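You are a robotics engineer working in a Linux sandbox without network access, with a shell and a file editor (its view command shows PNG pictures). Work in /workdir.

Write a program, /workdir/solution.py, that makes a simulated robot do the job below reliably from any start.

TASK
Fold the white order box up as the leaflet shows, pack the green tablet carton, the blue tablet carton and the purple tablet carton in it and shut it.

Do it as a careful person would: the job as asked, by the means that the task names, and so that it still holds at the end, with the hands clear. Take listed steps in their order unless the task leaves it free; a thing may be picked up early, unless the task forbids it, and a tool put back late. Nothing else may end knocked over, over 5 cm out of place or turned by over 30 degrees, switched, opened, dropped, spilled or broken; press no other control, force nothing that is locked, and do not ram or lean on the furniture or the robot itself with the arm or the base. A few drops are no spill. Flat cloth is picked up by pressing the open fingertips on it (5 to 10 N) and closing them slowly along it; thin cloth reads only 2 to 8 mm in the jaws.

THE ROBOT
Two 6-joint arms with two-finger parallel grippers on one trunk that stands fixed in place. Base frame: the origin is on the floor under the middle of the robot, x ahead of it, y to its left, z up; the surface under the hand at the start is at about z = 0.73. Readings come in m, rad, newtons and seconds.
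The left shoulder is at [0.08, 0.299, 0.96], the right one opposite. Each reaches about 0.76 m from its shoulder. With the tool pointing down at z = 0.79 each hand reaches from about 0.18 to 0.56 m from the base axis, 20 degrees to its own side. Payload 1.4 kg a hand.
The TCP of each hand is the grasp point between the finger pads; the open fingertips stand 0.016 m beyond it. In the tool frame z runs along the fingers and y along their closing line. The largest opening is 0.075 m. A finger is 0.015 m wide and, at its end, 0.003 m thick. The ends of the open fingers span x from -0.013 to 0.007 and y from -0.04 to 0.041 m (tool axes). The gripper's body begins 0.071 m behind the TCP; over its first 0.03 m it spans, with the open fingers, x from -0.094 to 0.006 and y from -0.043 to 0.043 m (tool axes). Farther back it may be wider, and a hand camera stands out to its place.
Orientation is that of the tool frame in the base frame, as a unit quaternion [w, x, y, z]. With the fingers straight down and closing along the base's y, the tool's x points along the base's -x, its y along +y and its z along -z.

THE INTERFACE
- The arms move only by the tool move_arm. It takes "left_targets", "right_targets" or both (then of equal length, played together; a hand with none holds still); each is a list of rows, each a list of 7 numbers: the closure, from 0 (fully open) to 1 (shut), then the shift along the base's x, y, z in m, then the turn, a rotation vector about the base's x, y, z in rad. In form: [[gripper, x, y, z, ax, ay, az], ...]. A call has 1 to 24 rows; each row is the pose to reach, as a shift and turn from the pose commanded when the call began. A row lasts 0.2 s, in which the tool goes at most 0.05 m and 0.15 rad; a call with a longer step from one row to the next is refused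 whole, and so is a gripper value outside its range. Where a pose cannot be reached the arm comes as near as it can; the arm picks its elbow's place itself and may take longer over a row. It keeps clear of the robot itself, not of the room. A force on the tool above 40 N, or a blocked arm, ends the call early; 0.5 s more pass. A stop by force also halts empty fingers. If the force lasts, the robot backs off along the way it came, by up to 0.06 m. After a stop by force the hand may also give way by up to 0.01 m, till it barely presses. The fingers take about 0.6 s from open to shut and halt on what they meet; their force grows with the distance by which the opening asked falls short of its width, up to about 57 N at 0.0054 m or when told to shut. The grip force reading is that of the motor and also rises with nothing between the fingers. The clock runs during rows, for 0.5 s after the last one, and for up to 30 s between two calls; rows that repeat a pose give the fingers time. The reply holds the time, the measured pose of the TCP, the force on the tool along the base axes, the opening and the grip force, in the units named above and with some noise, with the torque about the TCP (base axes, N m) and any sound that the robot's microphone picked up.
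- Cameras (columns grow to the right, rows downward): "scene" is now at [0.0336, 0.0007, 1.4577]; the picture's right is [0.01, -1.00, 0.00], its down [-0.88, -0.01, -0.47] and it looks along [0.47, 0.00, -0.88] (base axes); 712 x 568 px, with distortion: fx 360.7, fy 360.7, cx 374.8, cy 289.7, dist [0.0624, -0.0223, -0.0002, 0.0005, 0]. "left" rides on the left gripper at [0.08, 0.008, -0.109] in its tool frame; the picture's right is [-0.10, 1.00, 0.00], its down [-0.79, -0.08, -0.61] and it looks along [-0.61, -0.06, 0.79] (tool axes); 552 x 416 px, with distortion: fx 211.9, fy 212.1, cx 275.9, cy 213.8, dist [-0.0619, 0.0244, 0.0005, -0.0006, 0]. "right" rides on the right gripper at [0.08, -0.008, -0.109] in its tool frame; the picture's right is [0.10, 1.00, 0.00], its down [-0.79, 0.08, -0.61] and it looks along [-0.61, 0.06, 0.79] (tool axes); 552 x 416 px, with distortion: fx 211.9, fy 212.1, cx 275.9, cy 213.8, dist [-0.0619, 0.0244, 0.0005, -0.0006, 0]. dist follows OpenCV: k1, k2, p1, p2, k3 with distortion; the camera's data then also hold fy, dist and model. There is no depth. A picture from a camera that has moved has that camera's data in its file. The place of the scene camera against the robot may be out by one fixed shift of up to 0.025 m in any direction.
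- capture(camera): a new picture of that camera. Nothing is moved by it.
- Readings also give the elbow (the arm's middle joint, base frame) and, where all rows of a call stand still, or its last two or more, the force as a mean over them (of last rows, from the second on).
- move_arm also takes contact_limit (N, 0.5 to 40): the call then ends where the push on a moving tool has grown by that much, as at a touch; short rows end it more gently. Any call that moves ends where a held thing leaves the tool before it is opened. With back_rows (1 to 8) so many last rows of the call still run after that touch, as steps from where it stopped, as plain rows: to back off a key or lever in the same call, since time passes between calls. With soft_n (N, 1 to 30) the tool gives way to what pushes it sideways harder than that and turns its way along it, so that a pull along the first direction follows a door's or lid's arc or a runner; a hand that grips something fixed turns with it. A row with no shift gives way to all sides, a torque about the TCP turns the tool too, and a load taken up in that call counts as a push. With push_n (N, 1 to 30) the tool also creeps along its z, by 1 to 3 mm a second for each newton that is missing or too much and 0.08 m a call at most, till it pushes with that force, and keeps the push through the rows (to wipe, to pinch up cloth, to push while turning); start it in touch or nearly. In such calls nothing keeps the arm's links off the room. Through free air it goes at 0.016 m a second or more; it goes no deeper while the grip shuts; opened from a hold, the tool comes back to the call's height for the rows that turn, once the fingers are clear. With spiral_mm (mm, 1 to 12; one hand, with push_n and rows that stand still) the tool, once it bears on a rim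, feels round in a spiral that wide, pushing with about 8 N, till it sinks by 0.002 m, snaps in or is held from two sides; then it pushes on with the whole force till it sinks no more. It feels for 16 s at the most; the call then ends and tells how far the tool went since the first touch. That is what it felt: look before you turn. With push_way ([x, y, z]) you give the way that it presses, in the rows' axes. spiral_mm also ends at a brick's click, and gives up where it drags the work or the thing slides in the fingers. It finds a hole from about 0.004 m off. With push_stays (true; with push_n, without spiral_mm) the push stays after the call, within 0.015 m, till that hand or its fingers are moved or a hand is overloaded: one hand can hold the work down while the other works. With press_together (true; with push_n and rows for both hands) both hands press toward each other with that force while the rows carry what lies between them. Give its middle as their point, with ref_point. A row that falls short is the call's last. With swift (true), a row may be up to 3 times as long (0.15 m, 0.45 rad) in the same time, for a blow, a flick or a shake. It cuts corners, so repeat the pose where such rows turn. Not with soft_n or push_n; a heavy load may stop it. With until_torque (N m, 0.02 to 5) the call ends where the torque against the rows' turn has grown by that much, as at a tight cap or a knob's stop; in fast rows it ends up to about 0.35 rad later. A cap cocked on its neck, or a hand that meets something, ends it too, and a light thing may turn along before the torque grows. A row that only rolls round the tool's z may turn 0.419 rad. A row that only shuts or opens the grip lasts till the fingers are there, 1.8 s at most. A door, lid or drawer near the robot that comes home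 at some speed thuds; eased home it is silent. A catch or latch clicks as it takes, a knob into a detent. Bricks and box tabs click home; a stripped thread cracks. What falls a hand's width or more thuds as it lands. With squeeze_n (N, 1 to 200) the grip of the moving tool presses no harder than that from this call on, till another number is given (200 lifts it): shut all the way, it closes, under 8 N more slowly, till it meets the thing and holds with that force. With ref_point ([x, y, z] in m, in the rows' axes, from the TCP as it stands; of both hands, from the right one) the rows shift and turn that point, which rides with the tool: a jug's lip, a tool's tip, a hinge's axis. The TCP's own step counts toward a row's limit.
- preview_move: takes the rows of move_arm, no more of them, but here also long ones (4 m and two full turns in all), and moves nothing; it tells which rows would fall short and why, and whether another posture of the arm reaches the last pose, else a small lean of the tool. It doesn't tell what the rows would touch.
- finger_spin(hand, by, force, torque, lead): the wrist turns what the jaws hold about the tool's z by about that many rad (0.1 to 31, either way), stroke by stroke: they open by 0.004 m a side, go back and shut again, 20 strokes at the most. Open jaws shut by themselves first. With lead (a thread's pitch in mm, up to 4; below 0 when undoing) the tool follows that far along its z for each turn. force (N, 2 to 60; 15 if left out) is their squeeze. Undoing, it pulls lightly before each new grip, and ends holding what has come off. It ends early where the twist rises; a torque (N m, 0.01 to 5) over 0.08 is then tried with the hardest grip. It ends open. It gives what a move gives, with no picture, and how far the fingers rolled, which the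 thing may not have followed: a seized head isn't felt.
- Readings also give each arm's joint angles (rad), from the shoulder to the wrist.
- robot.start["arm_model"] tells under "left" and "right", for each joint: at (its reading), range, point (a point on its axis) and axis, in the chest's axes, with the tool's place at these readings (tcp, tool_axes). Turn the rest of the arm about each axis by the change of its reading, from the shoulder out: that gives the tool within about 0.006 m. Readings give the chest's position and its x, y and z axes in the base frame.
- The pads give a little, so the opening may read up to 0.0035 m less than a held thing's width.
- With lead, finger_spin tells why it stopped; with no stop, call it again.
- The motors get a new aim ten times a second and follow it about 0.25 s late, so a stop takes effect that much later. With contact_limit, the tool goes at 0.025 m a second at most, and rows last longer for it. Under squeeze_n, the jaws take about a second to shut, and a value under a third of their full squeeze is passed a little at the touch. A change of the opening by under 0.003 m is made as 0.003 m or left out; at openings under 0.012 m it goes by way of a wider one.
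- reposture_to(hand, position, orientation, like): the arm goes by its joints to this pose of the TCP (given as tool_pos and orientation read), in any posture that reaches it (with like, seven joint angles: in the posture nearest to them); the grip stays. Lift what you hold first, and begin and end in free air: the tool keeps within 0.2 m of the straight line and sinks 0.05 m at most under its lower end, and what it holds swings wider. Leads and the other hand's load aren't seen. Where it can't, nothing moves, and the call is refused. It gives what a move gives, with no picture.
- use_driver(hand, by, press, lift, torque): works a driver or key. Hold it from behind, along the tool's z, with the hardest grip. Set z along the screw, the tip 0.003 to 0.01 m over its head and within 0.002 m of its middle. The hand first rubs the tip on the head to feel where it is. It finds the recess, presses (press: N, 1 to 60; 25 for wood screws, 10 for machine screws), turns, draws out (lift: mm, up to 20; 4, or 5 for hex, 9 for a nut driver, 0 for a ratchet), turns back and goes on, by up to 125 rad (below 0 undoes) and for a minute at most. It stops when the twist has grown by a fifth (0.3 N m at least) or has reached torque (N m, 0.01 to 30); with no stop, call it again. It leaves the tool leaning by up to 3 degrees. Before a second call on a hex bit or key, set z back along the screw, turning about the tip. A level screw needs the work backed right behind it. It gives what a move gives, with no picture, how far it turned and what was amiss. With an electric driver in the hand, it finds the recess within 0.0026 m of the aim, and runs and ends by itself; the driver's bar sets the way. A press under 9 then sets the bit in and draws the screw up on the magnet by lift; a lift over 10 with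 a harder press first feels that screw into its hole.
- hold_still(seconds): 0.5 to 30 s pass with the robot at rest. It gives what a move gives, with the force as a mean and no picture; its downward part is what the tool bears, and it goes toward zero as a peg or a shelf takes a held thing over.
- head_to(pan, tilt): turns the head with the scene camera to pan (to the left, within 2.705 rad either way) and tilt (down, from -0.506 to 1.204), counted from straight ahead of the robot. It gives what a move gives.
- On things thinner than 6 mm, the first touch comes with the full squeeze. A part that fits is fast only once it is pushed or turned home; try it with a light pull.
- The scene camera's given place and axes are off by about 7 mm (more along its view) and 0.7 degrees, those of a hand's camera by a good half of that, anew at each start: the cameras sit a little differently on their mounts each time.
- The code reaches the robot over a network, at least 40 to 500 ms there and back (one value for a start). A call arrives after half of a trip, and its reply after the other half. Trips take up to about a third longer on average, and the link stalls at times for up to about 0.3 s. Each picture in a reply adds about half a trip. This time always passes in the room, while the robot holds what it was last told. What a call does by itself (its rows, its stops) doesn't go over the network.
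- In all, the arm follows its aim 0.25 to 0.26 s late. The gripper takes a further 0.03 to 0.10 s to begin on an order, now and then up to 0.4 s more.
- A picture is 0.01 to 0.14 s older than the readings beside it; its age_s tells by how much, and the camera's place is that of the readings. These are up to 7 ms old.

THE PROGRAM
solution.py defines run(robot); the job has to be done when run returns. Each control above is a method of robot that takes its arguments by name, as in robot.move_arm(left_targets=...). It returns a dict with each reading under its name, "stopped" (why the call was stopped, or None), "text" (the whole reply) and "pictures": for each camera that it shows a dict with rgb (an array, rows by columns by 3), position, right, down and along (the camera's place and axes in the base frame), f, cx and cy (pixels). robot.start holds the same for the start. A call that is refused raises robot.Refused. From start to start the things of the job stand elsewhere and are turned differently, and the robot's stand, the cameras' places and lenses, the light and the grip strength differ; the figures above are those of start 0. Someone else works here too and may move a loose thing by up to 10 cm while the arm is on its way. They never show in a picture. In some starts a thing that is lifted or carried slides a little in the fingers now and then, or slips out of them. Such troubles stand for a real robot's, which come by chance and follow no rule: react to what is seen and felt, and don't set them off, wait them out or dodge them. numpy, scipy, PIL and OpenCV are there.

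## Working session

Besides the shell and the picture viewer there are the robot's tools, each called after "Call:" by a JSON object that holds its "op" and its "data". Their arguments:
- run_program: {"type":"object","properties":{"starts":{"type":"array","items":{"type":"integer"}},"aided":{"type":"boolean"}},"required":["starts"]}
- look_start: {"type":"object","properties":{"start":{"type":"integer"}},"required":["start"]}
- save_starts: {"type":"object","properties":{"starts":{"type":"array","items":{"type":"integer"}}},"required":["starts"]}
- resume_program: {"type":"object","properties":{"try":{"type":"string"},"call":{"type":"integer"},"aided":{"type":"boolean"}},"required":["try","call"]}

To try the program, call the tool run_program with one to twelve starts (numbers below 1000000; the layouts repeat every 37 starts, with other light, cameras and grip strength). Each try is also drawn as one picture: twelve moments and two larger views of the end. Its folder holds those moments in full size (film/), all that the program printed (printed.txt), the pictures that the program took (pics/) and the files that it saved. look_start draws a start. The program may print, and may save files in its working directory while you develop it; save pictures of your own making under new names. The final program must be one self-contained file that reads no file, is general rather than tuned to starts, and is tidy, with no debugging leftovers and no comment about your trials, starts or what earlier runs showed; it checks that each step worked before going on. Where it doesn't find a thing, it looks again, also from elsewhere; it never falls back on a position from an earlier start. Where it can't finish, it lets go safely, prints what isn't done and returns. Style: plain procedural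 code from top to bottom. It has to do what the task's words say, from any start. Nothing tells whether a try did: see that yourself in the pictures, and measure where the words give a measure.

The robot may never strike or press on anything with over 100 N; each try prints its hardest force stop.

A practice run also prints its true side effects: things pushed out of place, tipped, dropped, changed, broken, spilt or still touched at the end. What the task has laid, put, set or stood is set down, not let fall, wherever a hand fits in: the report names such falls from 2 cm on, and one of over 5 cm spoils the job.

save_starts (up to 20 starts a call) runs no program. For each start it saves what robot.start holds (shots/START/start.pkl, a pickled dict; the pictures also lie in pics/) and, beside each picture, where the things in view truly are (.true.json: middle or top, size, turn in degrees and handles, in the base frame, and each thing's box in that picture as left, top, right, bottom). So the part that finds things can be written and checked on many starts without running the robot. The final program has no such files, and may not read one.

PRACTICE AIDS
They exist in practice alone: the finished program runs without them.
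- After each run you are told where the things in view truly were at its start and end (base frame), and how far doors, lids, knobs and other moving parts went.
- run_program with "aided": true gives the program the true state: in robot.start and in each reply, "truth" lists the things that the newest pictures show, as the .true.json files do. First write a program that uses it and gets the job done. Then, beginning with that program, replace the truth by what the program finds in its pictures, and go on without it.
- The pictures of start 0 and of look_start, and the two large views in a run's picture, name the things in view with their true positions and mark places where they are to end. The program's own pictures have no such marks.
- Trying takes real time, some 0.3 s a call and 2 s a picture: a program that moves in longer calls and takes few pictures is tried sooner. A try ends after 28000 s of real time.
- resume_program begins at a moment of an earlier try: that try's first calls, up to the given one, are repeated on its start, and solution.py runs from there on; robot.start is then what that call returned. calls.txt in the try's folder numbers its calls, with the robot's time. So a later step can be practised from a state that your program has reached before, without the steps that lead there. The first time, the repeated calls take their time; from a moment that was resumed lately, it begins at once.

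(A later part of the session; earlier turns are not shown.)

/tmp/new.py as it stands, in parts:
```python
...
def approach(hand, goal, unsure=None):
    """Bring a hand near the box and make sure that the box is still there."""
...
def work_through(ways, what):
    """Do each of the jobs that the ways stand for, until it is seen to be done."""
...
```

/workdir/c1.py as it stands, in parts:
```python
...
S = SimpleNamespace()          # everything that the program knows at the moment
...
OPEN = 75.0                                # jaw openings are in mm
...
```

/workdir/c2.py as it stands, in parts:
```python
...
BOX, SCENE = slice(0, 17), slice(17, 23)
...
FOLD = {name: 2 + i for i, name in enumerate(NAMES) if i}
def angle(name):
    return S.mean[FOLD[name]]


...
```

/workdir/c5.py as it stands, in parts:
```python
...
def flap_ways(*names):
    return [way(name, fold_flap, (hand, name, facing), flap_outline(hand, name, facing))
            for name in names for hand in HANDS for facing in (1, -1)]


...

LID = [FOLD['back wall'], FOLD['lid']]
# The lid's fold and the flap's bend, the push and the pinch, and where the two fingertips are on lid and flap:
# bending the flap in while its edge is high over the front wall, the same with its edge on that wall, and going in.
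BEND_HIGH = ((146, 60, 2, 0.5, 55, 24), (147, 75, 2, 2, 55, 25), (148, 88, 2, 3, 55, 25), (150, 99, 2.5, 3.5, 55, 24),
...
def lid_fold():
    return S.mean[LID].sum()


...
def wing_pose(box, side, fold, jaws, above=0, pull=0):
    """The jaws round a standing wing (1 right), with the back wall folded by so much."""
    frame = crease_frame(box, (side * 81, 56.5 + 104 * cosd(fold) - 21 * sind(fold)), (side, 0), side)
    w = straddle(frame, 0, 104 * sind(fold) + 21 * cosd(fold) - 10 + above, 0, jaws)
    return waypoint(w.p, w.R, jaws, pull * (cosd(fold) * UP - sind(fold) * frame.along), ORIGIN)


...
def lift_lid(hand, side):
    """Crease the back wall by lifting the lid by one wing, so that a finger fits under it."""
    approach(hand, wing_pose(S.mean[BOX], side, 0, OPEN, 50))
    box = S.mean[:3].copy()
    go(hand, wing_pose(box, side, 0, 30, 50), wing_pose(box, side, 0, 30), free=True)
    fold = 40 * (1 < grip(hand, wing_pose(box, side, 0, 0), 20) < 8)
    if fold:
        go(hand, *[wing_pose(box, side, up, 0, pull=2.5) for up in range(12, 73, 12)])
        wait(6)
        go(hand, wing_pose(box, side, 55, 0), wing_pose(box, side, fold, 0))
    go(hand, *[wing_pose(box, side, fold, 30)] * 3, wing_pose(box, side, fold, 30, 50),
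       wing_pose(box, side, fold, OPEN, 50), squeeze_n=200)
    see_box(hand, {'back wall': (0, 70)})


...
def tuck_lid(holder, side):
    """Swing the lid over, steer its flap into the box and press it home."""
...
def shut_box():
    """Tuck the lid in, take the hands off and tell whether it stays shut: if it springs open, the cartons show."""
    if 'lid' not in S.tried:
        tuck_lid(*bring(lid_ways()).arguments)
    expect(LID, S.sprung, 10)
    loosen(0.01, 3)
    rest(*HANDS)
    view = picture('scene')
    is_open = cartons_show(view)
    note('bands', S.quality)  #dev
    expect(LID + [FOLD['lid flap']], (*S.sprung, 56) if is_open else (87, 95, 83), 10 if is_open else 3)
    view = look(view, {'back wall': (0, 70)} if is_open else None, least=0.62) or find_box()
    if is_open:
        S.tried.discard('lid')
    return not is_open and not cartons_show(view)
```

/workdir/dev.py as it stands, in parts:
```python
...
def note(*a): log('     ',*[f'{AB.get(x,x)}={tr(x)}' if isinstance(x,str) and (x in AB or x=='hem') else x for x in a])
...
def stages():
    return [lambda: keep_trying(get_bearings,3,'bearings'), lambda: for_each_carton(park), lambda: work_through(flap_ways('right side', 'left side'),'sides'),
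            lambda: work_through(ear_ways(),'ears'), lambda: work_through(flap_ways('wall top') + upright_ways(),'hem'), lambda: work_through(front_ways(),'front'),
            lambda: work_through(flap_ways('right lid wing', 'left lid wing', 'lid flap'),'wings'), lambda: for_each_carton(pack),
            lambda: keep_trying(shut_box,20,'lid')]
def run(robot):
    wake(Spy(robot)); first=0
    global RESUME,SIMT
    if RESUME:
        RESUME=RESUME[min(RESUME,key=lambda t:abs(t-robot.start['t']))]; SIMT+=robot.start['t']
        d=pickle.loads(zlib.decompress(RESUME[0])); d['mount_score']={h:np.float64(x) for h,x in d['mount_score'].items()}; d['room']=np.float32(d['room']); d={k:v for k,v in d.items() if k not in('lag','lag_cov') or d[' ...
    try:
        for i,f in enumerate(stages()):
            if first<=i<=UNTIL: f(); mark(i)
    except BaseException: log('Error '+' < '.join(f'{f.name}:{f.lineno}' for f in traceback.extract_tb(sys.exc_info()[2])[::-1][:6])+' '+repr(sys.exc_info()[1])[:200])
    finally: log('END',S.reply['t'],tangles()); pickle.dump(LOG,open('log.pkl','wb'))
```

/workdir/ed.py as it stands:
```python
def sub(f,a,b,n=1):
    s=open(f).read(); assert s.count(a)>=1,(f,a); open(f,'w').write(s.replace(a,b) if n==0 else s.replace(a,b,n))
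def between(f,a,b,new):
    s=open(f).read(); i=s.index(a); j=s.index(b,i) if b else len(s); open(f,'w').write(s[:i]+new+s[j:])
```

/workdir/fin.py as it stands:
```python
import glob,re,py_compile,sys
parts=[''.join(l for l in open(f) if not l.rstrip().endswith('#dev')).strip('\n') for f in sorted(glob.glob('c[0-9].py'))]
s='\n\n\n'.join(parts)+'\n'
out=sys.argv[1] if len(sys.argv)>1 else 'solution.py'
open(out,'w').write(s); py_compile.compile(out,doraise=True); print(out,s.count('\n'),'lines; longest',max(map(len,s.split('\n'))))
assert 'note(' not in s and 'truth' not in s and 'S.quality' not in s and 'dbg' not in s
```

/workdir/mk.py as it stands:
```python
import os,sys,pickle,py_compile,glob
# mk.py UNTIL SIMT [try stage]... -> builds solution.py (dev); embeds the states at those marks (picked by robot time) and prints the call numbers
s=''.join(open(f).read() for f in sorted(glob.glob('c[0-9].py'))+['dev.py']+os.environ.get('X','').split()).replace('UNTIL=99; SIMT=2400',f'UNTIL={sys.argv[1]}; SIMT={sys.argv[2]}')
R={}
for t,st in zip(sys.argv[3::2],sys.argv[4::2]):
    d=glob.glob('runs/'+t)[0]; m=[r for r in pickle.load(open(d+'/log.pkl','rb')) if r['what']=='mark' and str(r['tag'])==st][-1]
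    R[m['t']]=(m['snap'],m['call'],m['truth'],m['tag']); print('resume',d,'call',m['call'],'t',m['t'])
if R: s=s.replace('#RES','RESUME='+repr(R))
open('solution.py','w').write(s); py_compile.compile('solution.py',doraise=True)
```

```bash
cd /workdir && cat > e.py <<'EOF'
from ed import *
sub('c5.py','''    """Crease the back wall by lifting the lid by one wing, so that a finger fits under it."""
    approach(hand, wing_pose(S.mean[BOX], side, 0, OPEN, 50))
''','''    """Crease the back wall by lifting the lid by one wing, so that a finger fits under it."""
    approach(hand, wing_pose(S.mean[BOX], side, 0, OPEN, 50), dict.fromkeys(WINGS, (60, 111)) if lid_fold() < 8 else None)
    note('wings', *[round(angle(name)) for name in WINGS], *WINGS)  #dev
    splayed = {name for name in WINGS if angle(name) < 85}        # such a wing would land on the side wall
    if splayed and lid_fold() < 8:
        S.done -= splayed
        raise Halted
''')
sub('c5.py','''LID = [FOLD['back wall'], FOLD['lid']]
''','''LID = [FOLD['back wall'], FOLD['lid']]
WINGS = ('right lid wing', 'left lid wing')
''')
sub('c5.py','''    if 'lid' not in S.tried:
        tuck_lid(''','''    if 'lid' not in S.tried:
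        work_through(flap_ways(*WINGS), "lid's wings")
        tuck_lid(''')
sub('c6.py',"flap_ways('right lid wing', 'left lid wing', 'lid flap')","flap_ways(*WINGS, 'lid flap')")
sub('dev.py',"vars(S).update(d); S.robot.n","vars(S).update(d); S.robot.n")
EOF
python3 e.py; sed -n '/^def pinch_flap/,/^def fold_flap/p' c5.py; python3 mk.py 8 700 099_start341 7 099_start378 7
```

```text
def pinch_flap(hand, name, facing):
    """One stroke: the inner finger holds the card down while the outer one takes the flap's edge up.

    Tells whether the flap came high enough to be folded right over.
    """
    width, final, seconds = FLAPS[name][2:5]
    frame = flap_frame(S.mean[BOX], name, facing)
    start = max(angle(name), 0)
    flat, hold = width * sind(start) < 8, seconds and start > 48
    inner = -min(69 - width * cosd(start), width + 9, 36 if name == 'wall top' else 99)
    level = -2.5 if flat else 0
    come_down(hand, straddle(frame, inner, 11, level, OPEN, -1))
    settle(hand)
    go(hand, straddle(frame, inner, 3, level, OPEN, -1),
       straddle(frame, inner, 3, level, OPEN, -1, (0, -PRESS), 0.1 if flat else -1), step=0.005)
    inner, height = fingertip(hand, frame, -1)
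    level = np.degrees(np.arcsin(pose(hand)[1][:, 2] @ frame.out)) - 0.3
    depth, force, path = max(width * sind(start) - 3, 1), (-4.5, -PRESS), []
    top = np.clip(np.degrees(np.arcsin(np.clip((width * sind(55) - depth) / -inner, 0, 1))), 40 if hold else 28, 40)
    for share in np.clip(np.arange(-2, 14) / 10, 0, 1):
        tilt, reach = level + share * (top - level), -inner - 4 * share * flat
        lead = np.degrees(np.arcsin(min(1, (depth + reach * sind(tilt)) / width)))
        flush = reach * cosd(tilt) + 1.5
        span = flush + width * cosd(lead)
        path.append(straddle(frame, -reach, height, tilt, span, -1, force,
                             -0.5 if flat and not share else -1, min(16, span - flush)))
    go(hand, *path, swing=0.14, squeeze_n=16)
    note('stroke', round(start), round(inner), round(height), name, 'lead', round(lead), round(opening(hand) - span))  #dev
    ready = lead > 50 and not flat
    if ready:
        over = min(final, 158)
        last = (1.5 + 1.5 * cosd(over) - inner * sind(over)) / sind(over - top)
        for jaws, squeeze in ((max(flush, last), 16), (last, 28)):
            go(hand, *[straddle(frame, inner, height, top, w, -1, force)
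                       for w in np.linspace(opening(hand), jaws, 2 + int(abs(opening(hand) - jaws) / 4))[1:]], squeeze_n=squeeze)
        note('closed', name, round(opening(hand)), round(jaws))  #dev
        if final > over:
            last = max(last, 18)
            go(hand, *[straddle(frame, inner, height, np.degrees(np.arcsin(3 / last)), last, -1, (0, -PRESS), 0.2)] * 2)
            wait(2)
            note('flattened', name)  #dev
            go(hand, straddle(frame, inner, height, top, last, -1, (0, -PRESS)))
        if hold:
            wait(seconds)
            note('held', name, round(opening(hand)), round(S.reply[hand + '_grasp_force']))  #dev
    inner = fingertip(hand, frame, -1)[0]
    go(hand, *[straddle(frame, inner, height, top, w, -1, (0, -PRESS)) for w in np.linspace(opening(hand), OPEN, 5)[1:]],
       straddle(frame, inner, height, 10, OPEN, -1, (0, -PRESS)), squeeze_n=200)
    inner = fingertip(hand, frame, -1)[0]
    go(hand, straddle(frame, inner, height, 10, OPEN, -1), straddle(frame, inner, 25, 10, OPEN, -1))
    return ready and (hold or not seconds)


def fold_flap(hand, name, facing):
resume runs/099_start341 call 722 t 1386.3
resume runs/099_start378 call 657 t 1140.1
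```

Call:
{"op": "resume_program", "data": {"try": "099_start341", "call": 722, "aided": true}}

```text
start 341: the program ran to its end; ended at 1640 s after 123 calls; force stops 0; side effects: none; picture: runs/100_start341/film.png
truly, at the start (base frame, m): white order box middle [0.263, -0.102, 0.731], turned -150.0 degrees; green tablet carton middle [0.366, 0.074, 0.738], turned -82.0 degrees; white order box inside top [0.263, -0.103, 0.733], turned -150.0 degrees; blue tablet carton middle [0.518, -0.12, 0.738], turned -55.0 degrees; white order box front wall middle [0.224, -0.034, 0.731], turned to -0.0 degrees (shut 90.0, open 0.0); white order box wall top middle [0.213, -0.014, 0.731], turned to -0.0 degrees (shut 90.0, open 0.0); white order box left front ear middle [0.316, 0.02, 0.731], turned to -0.0 degrees (shut 90.0, open 0.0); white order box inner wall middle [0.201, 0.007, 0.731], turned to -0.0 degrees (shut 90.0, open 0.0); white order box left side middle [0.356, -0.049, 0.731], turned to 0.0 degrees (shut 90.0, open 0.0); white order box back wall middle [0.301, -0.169, 0.731], turned to -0.0 degrees (shut 90.0, open 0.0); white order box left back ear middle [0.393, -0.115, 0.731], turned to 0.0 degrees (shut 90.0, open 0.0); white order box right side middle [0.169, -0.155, 0.731], turned to 0.0 degrees (shut 90.0, open 0.0); white order box right lid wing middle [0.254, -0.281, 0.731], turned to 0.0 degrees (shut 90.0, open 0.0); white order box right back ear middle [0.208, -0.221, 0.731], turned to 0.0 degrees (shut 90.0, open 0.0); white order box lid middle [0.336, -0.231, 0.731], turned to -0.0 degrees (shut 90.0, open 0.0); white order box lid flap middle [0.37, -0.29, 0.731], turned to 0.0 degrees (shut 90.0,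 open 0.0)
truly, at the end (base frame, m): white order box middle [0.383, -0.016, 0.731], turned 171.0 degrees; green tablet carton middle [0.382, -0.019, 0.741], turned -97.0 degrees; white order box inside top [0.383, -0.018, 0.733], turned 171.0 degrees; blue tablet carton middle [0.333, -0.017, 0.741], turned -97.0 degrees; purple tablet carton middle [0.432, -0.031, 0.741], turned 81.0 degrees; grooved post middle [-0.022, -0.507, 0.794], turned -135.0 degrees; grooved post middle [-0.062, -0.547, 0.794], turned -135.0 degrees; battery middle [0.021, -0.619, 0.755], turned -135.0 degrees; lamp bar middle [0.096, -0.648, 0.738], turned -135.0 degrees; grooved post middle [-0.101, -0.586, 0.794], turned -135.0 degrees; battery middle [-0.023, -0.663, 0.755], turned -135.0 degrees; peg board middle [-0.062, -0.547, 0.744], turned -135.0 degrees; black panel middle [-0.051, -0.81, 0.791], turned -135.0 degrees
truly, parts that move: white order box front wall turns from 90 (shut) to 0 (open) degrees: -0 at the start, -0.3 to 90 on the way, 89.3 at the end; white order box wall top turns from 90 (shut) to 0 (open) degrees: -0 at the start, -0 to 102.5 on the way, 93.7 at the end; white order box left front ear turns from 90 (shut) to 0 (open) degrees: -0 at the start, -23.7 to 172 on the way, 89.5 at the end; white order box inner wall turns from 90 (shut) to 0 (open) degrees: -0 at the start, -3.4 to 111 on the way, 86.3 at the end; white order box left side turns from 90 (shut) to 0 (open) degrees: 0 at the start, 0 to 144.4 on the way, 89.7 at the end; white order box back wall turns from 90 (shut) to 0 (open) degrees: -0 at the start, -0.3 to 90.7 on the way, 86.9 at the end; white order box left back ear turns from 90 (shut) to 0 (open) degrees: 0 at the start,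 -23.7 to 172 on the way, 90.2 at the end; white order box right side turns from 90 (shut) to 0 (open) degrees: 0 at the start, 0 to 146.6 on the way, 90.5 at the end
```

```bash
cd /workdir; sed -E 's/ +/ /g' runs/100_start341/log.txt | grep -vE '^ [0-9]+ \[[^]]*\] $' | cut -c1-130 | head -60; ls runs | tail -3
```

```text
 plan lid=0 36 [ 0.37 -0.02 -188.4 ] legs 1
 leg right right side. 1 [ 0.37 -0.02 -188.4 ]
 look 725 r q0.73 [-3. 4. 1.] Lw96/79
 grip 1.9
 look 734 r q0.69 [-6. 4. 0.] Lw96/79
 plan lid=0 21 [ 0.37 -0.01 -188.51] legs 0
 way ('left', 1) [0.16]
 look 740 l q0.62 [-5. 3. 0.] Lw95/79
 look 746 r q0.71 [-3. 2. 0.] Rw97/94 Lw82/79
 wings 97 82 Rw=94 Lw=79
 bands 336
 look 754 s q0.77 [-3. 0. 0.] bw-0/0
 way ('right', 'left lid wing', -1) [0.19]
 look 758 r q0.70 [-2. -0. 0.] Lw81/79
 stroke 81 -39 1 Lw=112 lead 90 1
 closed Lw=153 18 19
 flattened Lw=167
 look 774 r q0.66 [-3. -0. 0.] Lw100/99
 plan lid=0 24 [ 0.38 -0.02 -188.94] legs 0
 way ('left', 1) [0.16]
 look 780 l q0.68 [-3. -1. -0.] 
 look 786 r q0.75 [-2. -0. -0.] Rw97/94 Lw101/99
 wings 97 101 Rw=94 Lw=99
 grip 2.6
 look 795 r q0.68 [-2. -0. -0.] bw28/33
 0 [-2. 3.] bw91 lid16 fl60 [-2. -0. 0.]
 over bw91 lid28 fl68 [-2. -0. 0.]
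 stop 0 42
 0 [2. 2.] bw91 lid55 fl65 [-5. -3. 0.]
 4 [0. 1.] bw83 lid69 fl107 [-5. -3. 0.]
 steered 1 [-41. 50.] bw85 lid80 fl111 [-5. -3. 0.]
 down 41
 pressed bw91 lid93 fl85 [-5. -3. 0.]
 bands 0
 look 845 s q0.66 [-3. -8. 1.] wt81/94 iw97/86
== MARK 8 call 845 t 1640 [ 0.38 -0.02 -188.24] Rs90 Ls90 Rfe90 Lfe90 Rbe90 Lbe90 fw89 wt94 iw86 bw87 lid94 Rw90 Lw96 fl85
END 1639.7 Rs90 Ls90 Rfe90 Lfe90 Rbe90 Lbe90 fw89 wt94 iw86 bw87 lid94 Rw90 Lw96 fl85
099_start415
099_start5013
100_start341
```

```bash
cd /workdir && python3 fin.py && python3 lint.py solution.py; wc -l solution.py; mkdir -p old/v101 && cp c?.py dev.py old/v101/ && cp solution.py old/v101/solution_final.py && diff old/v098/solution_final.py solution.py
```

```text
solution.py 2184 lines; longest 130
S never read set() never set set()
{100: 222, 110: 117, 120: 43, 125: 14, 130: 0, 140: 0, 150: 0}
2184 solution.py
221a222,229
> def readings_for(hand, w):
>     """The joint readings at which the tool is at w; at the end of the arm's reach it leans outward as far as it has to."""
>     sideways = np.cross(w.p - SHOULDER[hand], UP)
>     leaning = about(sideways / np.linalg.norm(sideways), np.arange(0, 12, 0.5)) @ w.R
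>     q = joints_for(hand, w.p + trim(hand), leaning) - joint_error(hand)
>     return q[np.argmax(np.minimum(q[:, 2] - 0.48, 0) / 4 + np.minimum(1.5 - q[:, 3], 0))]
> 
> 
224c232
<     q = joints_for(hand, w.p + trim(hand), w.R) - joint_error(hand)
---
>     q = readings_for(hand, w)
782,783c790,792
<     """The carton's place (x, y, turn) within a reach and a swing of the given one, or None; notes if it stands on its side."""
<     (score, place), S.on_its_side = locate(view, name, FLAT, near, reach, swing), False
---
>     """The carton's place (x, y, turn) within a reach and a swing of the given one, or None; notes which way up it lies."""
>     shape = S.shapes[name]
>     score, place = locate(view, name, shape, near, reach, swing)
785,789c794,802
<     for shape in [FLAT] * (swing < 180) + [ON_ITS_SIDE]:
<         rival, elsewhere = locate(view, name, shape, near, reach, 180) if score < 0.75 else (0, None)
<         if rival > max(score + 0.03, 0.58):
<             score, place, S.on_its_side = rival, elsewhere, shape == ON_ITS_SIDE
<     return place if score > (0.65 if reach > 0.05 else 0.5) else None
---
>     for tumbled in (FLAT, ON_ITS_SIDE):
>         if score < 0.75 and (tumbled != S.shapes[name] or swing < 180):
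>             rival, elsewhere = locate(view, name, tumbled, near, reach, 180)
>             if rival > max(score + 0.03, 0.58):
>                 score, place, shape = rival, elsewhere, tumbled
>     if score < (0.65 if reach > 0.05 else 0.5 if shape == FLAT else 0.45):
>         return None
>     S.shapes[name] = shape
>     return place
1598a1612
> WINGS = ('right lid wing', 'left lid wing')
1696c1710,1714
<     approach(hand, wing_pose(S.mean[BOX], side, 0, OPEN, 50))
---
>     approach(hand, wing_pose(S.mean[BOX], side, 0, OPEN, 50), dict.fromkeys(WINGS, (60, 111)) if lid_fold() < 8 else None)
>     splayed = {name for name in WINGS if angle(name) < 85}        # such a wing would land on the side wall
>     if splayed and lid_fold() < 8:
>         S.done -= splayed
>         raise Halted
1812a1831
>         work_through(flap_ways(*WINGS), "lid's wings")
1845a1865,1871
> def takers_of(place):
>     """The hands that can grip a carton there, each with its facing; a hand that keeps missing stands back."""
>     able = {hand: facing[0] for hand in HANDS for value, facing in [grip_ease(hand, place)]
>             if value > ENOUGH + (0.05 if S.misses[hand] > 1 else -0.02)}
>     return {hand: able[hand] for hand in able if S.misses[hand] < 2 + min(map(S.misses.get, able))}
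> 
> 
1901,1902c1927,1930
<     if S.on_its_side:
<         S.cartons[name] = lay_flat(hand, seen) if apart(seen, place) < 0.05 else seen
---
>     if S.shapes[name] != FLAT:
>         if apart(seen, place) < 0.05:
>             seen, S.shapes[name] = lay_flat(hand, seen), FLAT
>         S.cartons[name] = seen
1951a1980
>     S.misses[hand] += 1
1959a1989,1990
>     if np.linalg.norm((pose(hand)[0] - S.aim[hand].p)[:2]) > 0.008:
>         raise Halted
1963a1995
>     S.misses = dict.fromkeys(HANDS, 0)
2023c2055
<     takers = [hand for hand in HANDS if grip_ease(hand, place)[0] > ENOUGH - 0.02]
---
>     takers = takers_of(place)
2030c2062
<     hand = best if best in takers else takers[0]
---
>     hand = best if best in takers else other(best)
2033,2036c2065,2067
<     facing = grip_ease(hand, place)[1][0]
<     spot[2] += 180 * (grip_ease(hand, spot)[1][0] != facing)
<     pick_up(hand, name, place, facing)
<     set_down(hand, spot, facing)
---
>     spot[2] += 180 * (grip_ease(hand, spot)[1][0] != takers[hand])
>     pick_up(hand, name, place, takers[hand])
>     set_down(hand, spot, takers[hand])
2041c2072
< def put_inside(hand, facing, x, end):
---
> def put_inside(hand, name, facing, x, end):
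2054c2085
<         if (near or last) and (lower(hand, above, place, facing, 3) or last):
---
>         if (near or last) and (lower(hand, above, place, facing, 3) or last and name in S.tried):
2058a2090,2091
>     S.tried.add(name)
>     return False
2065c2098
<         facings = {hand: facing[0] for hand in HANDS for value, facing in [grip_ease(hand, place)] if value > ENOUGH - 0.02}
---
>         facings = takers_of(place)
2077c2110
<         if not put_inside(hand, facings[hand], x, end):
---
>         if not put_inside(hand, name, facings[hand], x, end):
2101c2134,2135
<     S.clicks, S.tucks, S.sprung, S.confirmed, S.on_its_side = 0, 0, (0, 0), False, False
---
>     S.shapes, S.misses = dict.fromkeys(BANDS, FLAT), dict.fromkeys(HANDS, 0)
>     S.clicks, S.tucks, S.sprung, S.confirmed = 0, 0, (0, 0), False
2141c2175
<         work_through(flap_ways('right lid wing', 'left lid wing', 'lid flap'), "lid's wings and flap")
---
>         work_through(flap_ways(*WINGS, 'lid flap'), "lid's wings and flap")
```

Call:
{"op": "run_program", "data": {"starts": [7000,7001,7002,7003,7004,7005,7006,7007,7008,7009,7010,7038]}}

```text
start 7000: the program ran to its end; ended at 1310 s after 684 calls; force stops 0; side effects: none; picture: runs/101_start7000/film.png
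truly, at the start (base frame, m): white order box middle [0.4, -0.059, 0.731], turned -88.0 degrees; green tablet carton middle [0.267, 0.171, 0.738], turned 113.0 degrees; white order box inside top [0.401, -0.059, 0.733], turned -88.0 degrees; blue tablet carton middle [0.428, 0.13, 0.738], turned 142.0 degrees; purple tablet carton middle [0.371, -0.259, 0.738], turned 173.0 degrees; white order box right side middle [0.403, -0.166, 0.731], turned to -0.0 degrees (shut 90.0, open 0.0); white order box right front ear middle [0.324, -0.168, 0.731], turned to -0.0 degrees (shut 90.0, open 0.0); white order box right back ear middle [0.48, -0.163, 0.731], turned to 0.0 degrees (shut 90.0, open 0.0); grooved post middle [0.393, -0.474, 0.794], turned -90.0 degrees; white order box right lid wing middle [0.554, -0.151, 0.731], turned to 0.0 degrees (shut 90.0, open 0.0); white order box front wall middle [0.323, -0.061, 0.731], turned to -0.0 degrees (shut 90.0, open 0.0); white order box back wall middle [0.477, -0.056, 0.731], turned to -0.0 degrees (shut 90.0, open 0.0); white order box left front ear middle [0.318, 0.045, 0.732], turned to -0.0 degrees (shut 90.0, open 0.0); white order box wall top middle [0.299, -0.062, 0.731], turned to -0.0 degrees (shut 90.0, open 0.0); white order box inner wall middle [0.275, -0.063, 0.731], turned to -0.0 degrees (shut 90.0, open 0.0); white order box left side middle [0.396, 0.048, 0.731], turned to -0.0 degrees (shut 90.0, open 0.0)
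truly, at the end (base frame, m): white order box middle [0.362, -0.055, 0.731], turned -178.0 degrees; green tablet carton middle [0.364, -0.064, 0.741], turned 92.0 degrees; white order box inside top [0.362, -0.056, 0.733], turned -178.0 degrees; blue tablet carton middle [0.316, -0.057, 0.741], turned -88.0 degrees; purple tablet carton middle [0.413, -0.057, 0.741], turned 92.0 degrees; grooved post middle [0.393, -0.53, 0.794], turned -90.0 degrees; grooved post middle [0.393, -0.474, 0.794], turned -90.0 degrees; grooved post middle [0.393, -0.586, 0.794], turned -90.0 degrees; peg board middle [0.393, -0.53, 0.744], turned -90.0 degrees
truly, parts that move: white order box right side turns from 90 (shut) to 0 (open) degrees: -0 at the start, -0 to 145.3 on the way, 90.3 at the end; white order box right front ear turns from 90 (shut) to 0 (open) degrees: -0 at the start, -26.3 to 172 on the way, 89.5 at the end; white order box right back ear turns from 90 (shut) to 0 (open) degrees: 0 at the start, -26.3 to 172 on the way, 90 at the end; white order box right lid wing turns from 90 (shut) to 0 (open) degrees: 0 at the start, 0 to 159.4 on the way, 88.6 at the end; white order box front wall turns from 90 (shut) to 0 (open) degrees: -0 at the start, -0.3 to 90.2 on the way, 89.4 at the end; white order box back wall turns from 90 (shut) to 0 (open) degrees: -0 at the start, -0.2 to 90.7 on the way, 87.3 at the end; white order box left front ear turns from 90 (shut) to 0 (open) degrees: -0 at the start, -20 to 172 on the way, 89.5 at the end; white order box wall top turns from 90 (shut) to 0 (open) degrees: -0 at the start, -0 to 97.9 on the way, 83.5 at the end
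The box is folded, packed and shut.

start 7001: the program ran to its end; ended at 1262 s after 734 calls; force stops 0; side effects: none; picture: runs/101_start7001/film.png
truly, at the start (base frame, m): white order box middle [0.263, -0.102, 0.731], turned -150.0 degrees; green tablet carton middle [0.366, 0.074, 0.738], turned -82.0 degrees; white order box inside top [0.263, -0.103, 0.733], turned -150.0 degrees; blue tablet carton middle [0.518, -0.12, 0.738], turned -55.0 degrees; white order box right lid wing middle [0.253, -0.281, 0.731], turned to 0.0 degrees (shut 90.0, open 0.0); white order box left front ear middle [0.316, 0.02, 0.731], turned to -0.0 degrees (shut 90.0, open 0.0); white order box front wall middle [0.224, -0.034, 0.731], turned to -0.0 degrees (shut 90.0, open 0.0); white order box wall top middle [0.213, -0.014, 0.731], turned to -0.0 degrees (shut 90.0, open 0.0); white order box lid middle [0.336, -0.231, 0.731], turned to -0.0 degrees (shut 90.0, open 0.0); white order box inner wall middle [0.201, 0.007, 0.731], turned to -0.0 degrees (shut 90.0, open 0.0); white order box right back ear middle [0.208, -0.221, 0.731], turned to 0.0 degrees (shut 90.0, open 0.0); white order box lid flap middle [0.37, -0.29, 0.731], turned to 0.0 degrees (shut 90.0, open 0.0); white order box left side middle [0.356, -0.049, 0.731], turned to 0.0 degrees (shut 90.0, open 0.0); white order box back wall middle [0.301, -0.169, 0.731], turned to -0.0 degrees (shut 90.0, open 0.0); white order box right side middle [0.169, -0.155, 0.731], turned to 0.0 degrees (shut 90.0, open 0.0); white order box left lid wing middle [0.422, -0.186, 0.731], turned to 0.0 degrees (shut 90.0, open 0.0)
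truly, at the end (base frame, m): white order box middle [0.373, -0.026, 0.731], turned 172.0 degrees; green tablet carton middle [0.375, -0.027, 0.741], turned 81.0 degrees; white order box inside top [0.373, -0.027, 0.733], turned 172.0 degrees; blue tablet carton middle [0.327, -0.019, 0.741], turned 80.0 degrees; purple tablet carton middle [0.427, -0.033, 0.741], turned -98.0 degrees; grooved post middle [-0.022, -0.507, 0.794], turned -135.0 degrees; grooved post middle [-0.062, -0.547, 0.794], turned -135.0 degrees; battery middle [0.021, -0.619, 0.755], turned -135.0 degrees; lamp bar middle [0.096, -0.648, 0.738], turned -135.0 degrees; grooved post middle [-0.101, -0.586, 0.794], turned -135.0 degrees; battery middle [-0.023, -0.663, 0.755], turned -135.0 degrees; peg board middle [-0.062, -0.547, 0.744], turned -135.0 degrees; black panel middle [-0.052, -0.81, 0.791], turned -135.0 degrees
truly, parts that move: white order box right lid wing turns from 90 (shut) to 0 (open) degrees: 0 at the start, 0 to 167.9 on the way, 89.5 at the end; white order box left front ear turns from 90 (shut) to 0 (open) degrees: -0 at the start, -14.7 to 172 on the way, 89.5 at the end; white order box front wall turns from 90 (shut) to 0 (open) degrees: -0 at the start, -0.3 to 90.7 on the way, 89.3 at the end; white order box wall top turns from 90 (shut) to 0 (open) degrees: -0 at the start, -0 to 104.4 on the way, 86.2 at the end; white order box lid turns from 90 (shut) to 0 (open) degrees: -0 at the start, -1.9 to 93.8 on the way, 93.8 at the end; white order box inner wall turns from 90 (shut) to 0 (open) degrees: -0 at the start, -2.4 to 110.4 on the way, 93.9 at the end; white order box right back ear turns from 90 (shut) to 0 (open) degrees: 0 at the start, -29 to 172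 on the way, 90.3 at the end; white order box lid flap turns from 90 (shut) to 0 (open) degrees: 0 at the start, 0 to 111 on the way, 84.4 at the end
The box is folded, packed and shut.

start 7002: the program ran to its end; ended at 1408 s after 704 calls; force stops 0; side effects: none; picture: runs/101_start7002/film.png
truly, at the start (base frame, m): white order box middle [0.435, -0.032, 0.731], turned -105.0 degrees; green tablet carton middle [0.646, 0.105, 0.738], turned 33.0 degrees; white order box inside top [0.437, -0.033, 0.733], turned -105.0 degrees; blue tablet carton middle [0.543, 0.142, 0.738], turned 168.0 degrees; purple tablet carton middle [0.471, -0.395, 0.738], turned -82.0 degrees; white order box left front ear middle [0.387, 0.092, 0.731], turned to -0.0 degrees (shut 90.0, open 0.0); white order box inner wall middle [0.315, 0.001, 0.731], turned to -0.0 degrees (shut 90.0, open 0.0); white order box wall top middle [0.338, -0.006, 0.731], turned to -0.0 degrees (shut 90.0, open 0.0); white order box front wall middle [0.361, -0.012, 0.731], turned to -0.0 degrees (shut 90.0, open 0.0); white order box left side middle [0.464, 0.071, 0.731], turned to 0.0 degrees (shut 90.0, open 0.0); white order box right front ear middle [0.331, -0.115, 0.731], turned to -0.0 degrees (shut 90.0, open 0.0); white order box right side middle [0.407, -0.136, 0.731], turned to 0.0 degrees (shut 90.0, open 0.0); white order box left back ear middle [0.537, 0.051, 0.731], turned to 0.0 degrees (shut 90.0, open 0.0); white order box right back ear middle [0.481, -0.155, 0.731], turned to 0.0 degrees (shut 90.0, open 0.0); white order box back wall middle [0.51, -0.052, 0.731], turned to -0.0 degrees (shut 90.0, open 0.0); white order box left lid wing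 middle [0.607, 0.021, 0.731], turned to 0.0 degrees (shut 90.0, open 0.0)
truly, at the end (base frame, m): white order box middle [0.351, 0.033, 0.731], turned -3.0 degrees; green tablet carton middle [0.352, 0.035, 0.741], turned 88.0 degrees; white order box inside top [0.351, 0.035, 0.733], turned -3.0 degrees; blue tablet carton middle [0.301, 0.045, 0.741], turned 87.0 degrees; purple tablet carton middle [0.404, 0.031, 0.741], turned 87.0 degrees; grooved post middle [0.493, -0.524, 0.794], turned -90.0 degrees; grooved post middle [0.493, -0.58, 0.794], turned -90.0 degrees; grooved post middle [0.493, -0.636, 0.794], turned -90.0 degrees
truly, parts that move: white order box left front ear turns from 90 (shut) to 0 (open) degrees: -0 at the start, -23.8 to 172 on the way, 89.5 at the end; white order box inner wall turns from 90 (shut) to 0 (open) degrees: -0 at the start, -2.2 to 109.2 on the way, 95.5 at the end; white order box wall top turns from 90 (shut) to 0 (open) degrees: -0 at the start, -0 to 98.1 on the way, 84.8 at the end; white order box front wall turns from 90 (shut) to 0 (open) degrees: -0 at the start, -0.9 to 90.6 on the way, 89.4 at the end; white order box left side turns from 90 (shut) to 0 (open) degrees: 0 at the start, 0 to 144.4 on the way, 89.8 at the end; white order box right front ear turns from 90 (shut) to 0 (open) degrees: -0 at the start, -18.9 to 172 on the way, 89.5 at the end; white order box right side turns from 90 (shut) to 0 (open) degrees: 0 at the start, 0 to 142.6 on the way, 89.7 at the end; white order box left back ear turns from 90 (shut) to 0 (open) degrees: 0 at the start, -23.7 to 165.9 on the way, 90 at the end
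The box is folded, packed and shut.

start 7003: the program ran to its end; ended at 1199 s after 710 calls; force stops 0; side effects: none; picture: runs/101_start7003/film.png
truly, at the start (base frame, m): white order box middle [0.471, -0.092, 0.731], turned 96.0 degrees; green tablet carton middle [0.333, 0.162, 0.738], turned -123.0 degrees; white order box inside top [0.469, -0.092, 0.733], turned 96.0 degrees; blue tablet carton middle [0.219, 0.185, 0.738], turned 126.0 degrees; purple tablet carton middle [0.344, -0.271, 0.738], turned -149.0 degrees; white order box left lid wing middle [0.331, -0.205, 0.731], turned to 0.0 degrees (shut 90.0, open 0.0); white order box left back ear middle [0.407, -0.206, 0.731], turned to 0.0 degrees (shut 90.0, open 0.0); white order box lid middle [0.323, -0.108, 0.731], turned to -0.0 degrees (shut 90.0, open 0.0); white order box back wall middle [0.394, -0.1, 0.731], turned to -0.0 degrees (shut 90.0, open 0.0); white order box lid flap middle [0.256, -0.116, 0.731], turned to 0.0 degrees (shut 90.0, open 0.0); white order box left side middle [0.483, -0.198, 0.731], turned to 0.0 degrees (shut 90.0, open 0.0); white order box right lid wing middle [0.309, -0.012, 0.731], turned to 0.0 degrees (shut 90.0, open 0.0); white order box right back ear middle [0.383, 0.006, 0.731], turned to 0.0 degrees (shut 90.0, open 0.0); white order box left front ear middle [0.561, -0.189, 0.731], turned to -0.0 degrees (shut 90.0, open 0.0); white order box right side middle [0.459, 0.015, 0.731], turned to 0.0 degrees (shut 90.0, open 0.0); white order box front wall middle [0.548, -0.083, 0.731], turned to -0.0 degrees (shut 90.0, open 0.0)
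truly, at the end (base frame, m): white order box middle [0.364, -0.072, 0.731], turned -178.0 degrees; green tablet carton middle [0.365, -0.082, 0.741], turned 92.0 degrees; white order box inside top [0.364, -0.074, 0.733], turned -178.0 degrees; blue tablet carton middle [0.316, -0.074, 0.741], turned 91.0 degrees; purple tablet carton middle [0.417, -0.071, 0.741], turned 93.0 degrees; grooved post middle [0.343, -0.53, 0.794], turned -90.0 degrees; grooved post middle [0.343, -0.474, 0.794], turned -90.0 degrees; grooved post middle [0.343, -0.586, 0.794], turned -90.0 degrees; peg board middle [0.343, -0.53, 0.744], turned -90.0 degrees; battery middle [0.453, -0.523, 0.755], turned -90.0 degrees; battery middle [0.453, -0.585, 0.755], turned -90.0 degrees
truly, parts that move: white order box left lid wing turns from 90 (shut) to 0 (open) degrees: 0 at the start, 0 to 170.4 on the way, 94.5 at the end; white order box left back ear turns from 90 (shut) to 0 (open) degrees: 0 at the start, -27 to 172 on the way, 89.2 at the end; white order box lid turns from 90 (shut) to 0 (open) degrees: -0 at the start, -4.2 to 94.1 on the way, 94.1 at the end; white order box back wall turns from 90 (shut) to 0 (open) degrees: -0 at the start, -0.6 to 90.8 on the way, 87 at the end; white order box lid flap turns from 90 (shut) to 0 (open) degrees: 0 at the start, 0 to 109.5 on the way, 84 at the end; white order box left side turns from 90 (shut) to 0 (open) degrees: 0 at the start, 0 to 145.6 on the way, 89.7 at the end; white order box right lid wing turns from 90 (shut) to 0 (open) degrees: 0 at the start, -0.3 to 165.6 on the way, 89.7 at the end; white order box right back ear turns from 90 (shut) to 0 (open) degrees: 0 at the start, -25 to 161.7 on the way, 89.3 at the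 end
The box is folded, packed and shut.

start 7004: the program ran to its end; ended at 1273 s after 738 calls; force stops 0; side effects: none; picture: runs/101_start7004/film.png
truly, at the start (base frame, m): white order box middle [0.558, 0.17, 0.731], turned 148.0 degrees; green tablet carton middle [0.385, 0.27, 0.738], turned -175.0 degrees; white order box inside top [0.558, 0.169, 0.733], turned 148.0 degrees; blue tablet carton middle [0.329, 0.001, 0.738], turned -98.0 degrees; purple tablet carton middle [0.377, -0.199, 0.738], turned -51.0 degrees; white order box lid flap middle [0.442, -0.013, 0.731], turned to 0.0 degrees (shut 90.0, open 0.0); white order box right lid wing middle [0.395, 0.094, 0.731], turned to 0.0 degrees (shut 90.0, open 0.0); white order box right back ear middle [0.427, 0.163, 0.731], turned to 0.0 degrees (shut 90.0, open 0.0); white order box right side middle [0.468, 0.228, 0.731], turned to 0.0 degrees (shut 90.0, open 0.0); white order box lid middle [0.478, 0.044, 0.731], turned to -0.0 degrees (shut 90.0, open 0.0); white order box back wall middle [0.517, 0.105, 0.731], turned to -0.0 degrees (shut 90.0, open 0.0); white order box right front ear middle [0.511, 0.294, 0.731], turned to -0.0 degrees (shut 90.0, open 0.0); white order box left lid wing middle [0.559, -0.01, 0.731], turned to 0.0 degrees (shut 90.0, open 0.0); white order box front wall middle [0.6, 0.235, 0.731], turned to -0.0 degrees (shut 90.0, open 0.0); grooved post middle [0.443, -0.374, 0.794], turned -90.0 degrees; white order box left back ear middle [0.608, 0.048, 0.731], turned to 0.0 degrees (shut 90.0, open 0.0)
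truly, at the end (base frame, m): white order box middle [0.376, 0.059, 0.731], turned 4.0 degrees; green tablet carton middle [0.379, 0.066, 0.741], turned -86.0 degrees; white order box inside top [0.376, 0.06, 0.733], turned 4.0 degrees; blue tablet carton middle [0.431, 0.069, 0.741], turned 94.0 degrees; purple tablet carton middle [0.329, 0.063, 0.741], turned -86.0 degrees; grooved post middle [0.443, -0.486, 0.794], turned -90.0 degrees; grooved post middle [0.443, -0.43, 0.794], turned -90.0 degrees; grooved post middle [0.443, -0.374, 0.794], turned -90.0 degrees; peg board middle [0.443, -0.43, 0.744], turned -90.0 degrees
truly, parts that move: white order box lid flap turns from 90 (shut) to 0 (open) degrees: 0 at the start, 0 to 110.1 on the way, 82.5 at the end; white order box right lid wing turns from 90 (shut) to 0 (open) degrees: 0 at the start, 0 to 170.4 on the way, 95 at the end; white order box right back ear turns from 90 (shut) to 0 (open) degrees: 0 at the start, -32.5 to 172 on the way, 91.4 at the end; white order box right side turns from 90 (shut) to 0 (open) degrees: 0 at the start, 0 to 147.5 on the way, 89.7 at the end; white order box lid turns from 90 (shut) to 0 (open) degrees: -0 at the start, -5.6 to 95.3 on the way, 95.3 at the end; white order box back wall turns from 90 (shut) to 0 (open) degrees: -0 at the start, -0.4 to 90.7 on the way, 87.1 at the end; white order box right front ear turns from 90 (shut) to 0 (open) degrees: -0 at the start, -32.6 to 172 on the way, 89.5 at the end; white order box left lid wing turns from 90 (shut) to 0 (open) degrees: 0 at the start, 0 to 169.5 on the way, 90.1 at the end
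The box is folded, packed and shut.

start 7005: the program ran to its end; ended at 1236 s after 723 calls; force stops 0; side effects: none; picture: runs/101_start7005/film.png
truly, at the start (base frame, m): white order box middle [0.389, 0.05, 0.731], turned -115.0 degrees; green tablet carton middle [0.354, 0.259, 0.738], turned 77.0 degrees; white order box inside top [0.39, 0.049, 0.733], turned -115.0 degrees; blue tablet carton middle [0.561, 0.239, 0.738], turned 109.0 degrees; purple tablet carton middle [0.525, -0.199, 0.738], turned -86.0 degrees; white order box right side middle [0.343, -0.047, 0.731], turned to 0.0 degrees (shut 90.0, open 0.0); white order box right front ear middle [0.272, -0.013, 0.731], turned to -0.0 degrees (shut 90.0, open 0.0); white order box right back ear middle [0.412, -0.079, 0.731], turned to 0.0 degrees (shut 90.0, open 0.0); white order box right lid wing middle [0.485, -0.102, 0.731], turned to 0.0 degrees (shut 90.0, open 0.0); white order box front wall middle [0.319, 0.083, 0.731], turned to -0.0 degrees (shut 90.0, open 0.0); white order box back wall middle [0.459, 0.017, 0.731], turned to -0.0 degrees (shut 90.0, open 0.0); white order box left front ear middle [0.363, 0.18, 0.731], turned to -0.0 degrees (shut 90.0, open 0.0); white order box wall top middle [0.297, 0.093, 0.731], turned to -0.0 degrees (shut 90.0, open 0.0); white order box inner wall middle [0.276, 0.103, 0.731], turned to -0.0 degrees (shut 90.0, open 0.0); white order box lid middle [0.524, -0.014, 0.731], turned to -0.0 degrees (shut 90.0, open 0.0); white order box left side middle [0.435, 0.147, 0.731], turned to 0.0 degrees (shut 90.0, open 0.0)
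truly, at the end (base frame, m): white order box middle [0.38, 0.069, 0.731], turned 8.0 degrees; green tablet carton middle [0.379, 0.071, 0.741], turned -81.0 degrees; white order box inside top [0.38, 0.07, 0.733], turned 8.0 degrees; blue tablet carton middle [0.329, 0.061, 0.741], turned -82.0 degrees; purple tablet carton middle [0.428, 0.083, 0.741], turned 99.0 degrees; grooved post middle [0.443, -0.486, 0.794], turned -90.0 degrees; grooved post middle [0.443, -0.43, 0.794], turned -90.0 degrees; grooved post middle [0.443, -0.374, 0.794], turned -90.0 degrees; peg board middle [0.443, -0.43, 0.744], turned -90.0 degrees
truly, parts that move: white order box right side turns from 90 (shut) to 0 (open) degrees: 0 at the start, 0 to 142.2 on the way, 89.7 at the end; white order box right front ear turns from 90 (shut) to 0 (open) degrees: -0 at the start, -19.6 to 172 on the way, 89.5 at the end; white order box right back ear turns from 90 (shut) to 0 (open) degrees: 0 at the start, -19.6 to 171.1 on the way, 90.1 at the end; white order box right lid wing turns from 90 (shut) to 0 (open) degrees: 0 at the start, 0 to 167.8 on the way, 92.9 at the end; white order box front wall turns from 90 (shut) to 0 (open) degrees: -0 at the start, -0.2 to 90.9 on the way, 89.4 at the end; white order box back wall turns from 90 (shut) to 0 (open) degrees: -0 at the start, -0.3 to 90.7 on the way, 87 at the end; white order box left front ear turns from 90 (shut) to 0 (open) degrees: -0 at the start, -18.8 to 167.8 on the way, 89.5 at the end; white order box wall top turns from 90 (shut) to 0 (open) degrees: -0 at the start, -0.1 to 100.8 on the way, 84.1 at the end
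The box is folded, packed and shut.

start 7006: the program ran to its end; ended at 1230 s after 733 calls; force stops 0; side effects: none; picture: runs/101_start7006/film.png
truly, at the start (base frame, m): white order box middle [0.382, 0.03, 0.731], turned 170.0 degrees; green tablet carton middle [0.351, 0.243, 0.738], turned 105.0 degrees; white order box inside top [0.381, 0.028, 0.733], turned 170.0 degrees; blue tablet carton middle [0.487, 0.234, 0.738], turned -141.0 degrees; purple tablet carton middle [0.524, -0.239, 0.738], turned -83.0 degrees; white order box right front ear middle [0.29, 0.126, 0.731], turned to -0.0 degrees (shut 90.0, open 0.0); white order box right back ear middle [0.263, -0.027, 0.731], turned to 0.0 degrees (shut 90.0, open 0.0); white order box right lid wing middle [0.26, -0.103, 0.731], turned to 0.0 degrees (shut 90.0, open 0.0); white order box wall top middle [0.399, 0.129, 0.731], turned to -0.0 degrees (shut 90.0, open 0.0); white order box inner wall middle [0.403, 0.152, 0.731], turned to 0.0 degrees (shut 90.0, open 0.0); white order box front wall middle [0.395, 0.106, 0.731], turned to -0.0 degrees (shut 90.0, open 0.0); white order box right side middle [0.276, 0.048, 0.731], turned to 0.0 degrees (shut 90.0, open 0.0); white order box back wall middle [0.368, -0.046, 0.731], turned to -0.0 degrees (shut 90.0, open 0.0); white order box lid middle [0.356, -0.117, 0.731], turned to -0.0 degrees (shut 90.0, open 0.0); white order box lid flap middle [0.344, -0.184, 0.731], turned to 0.0 degrees (shut 90.0, open 0.0); white order box left front ear middle [0.5, 0.089, 0.731], turned to -0.0 degrees (shut 90.0, open 0.0)
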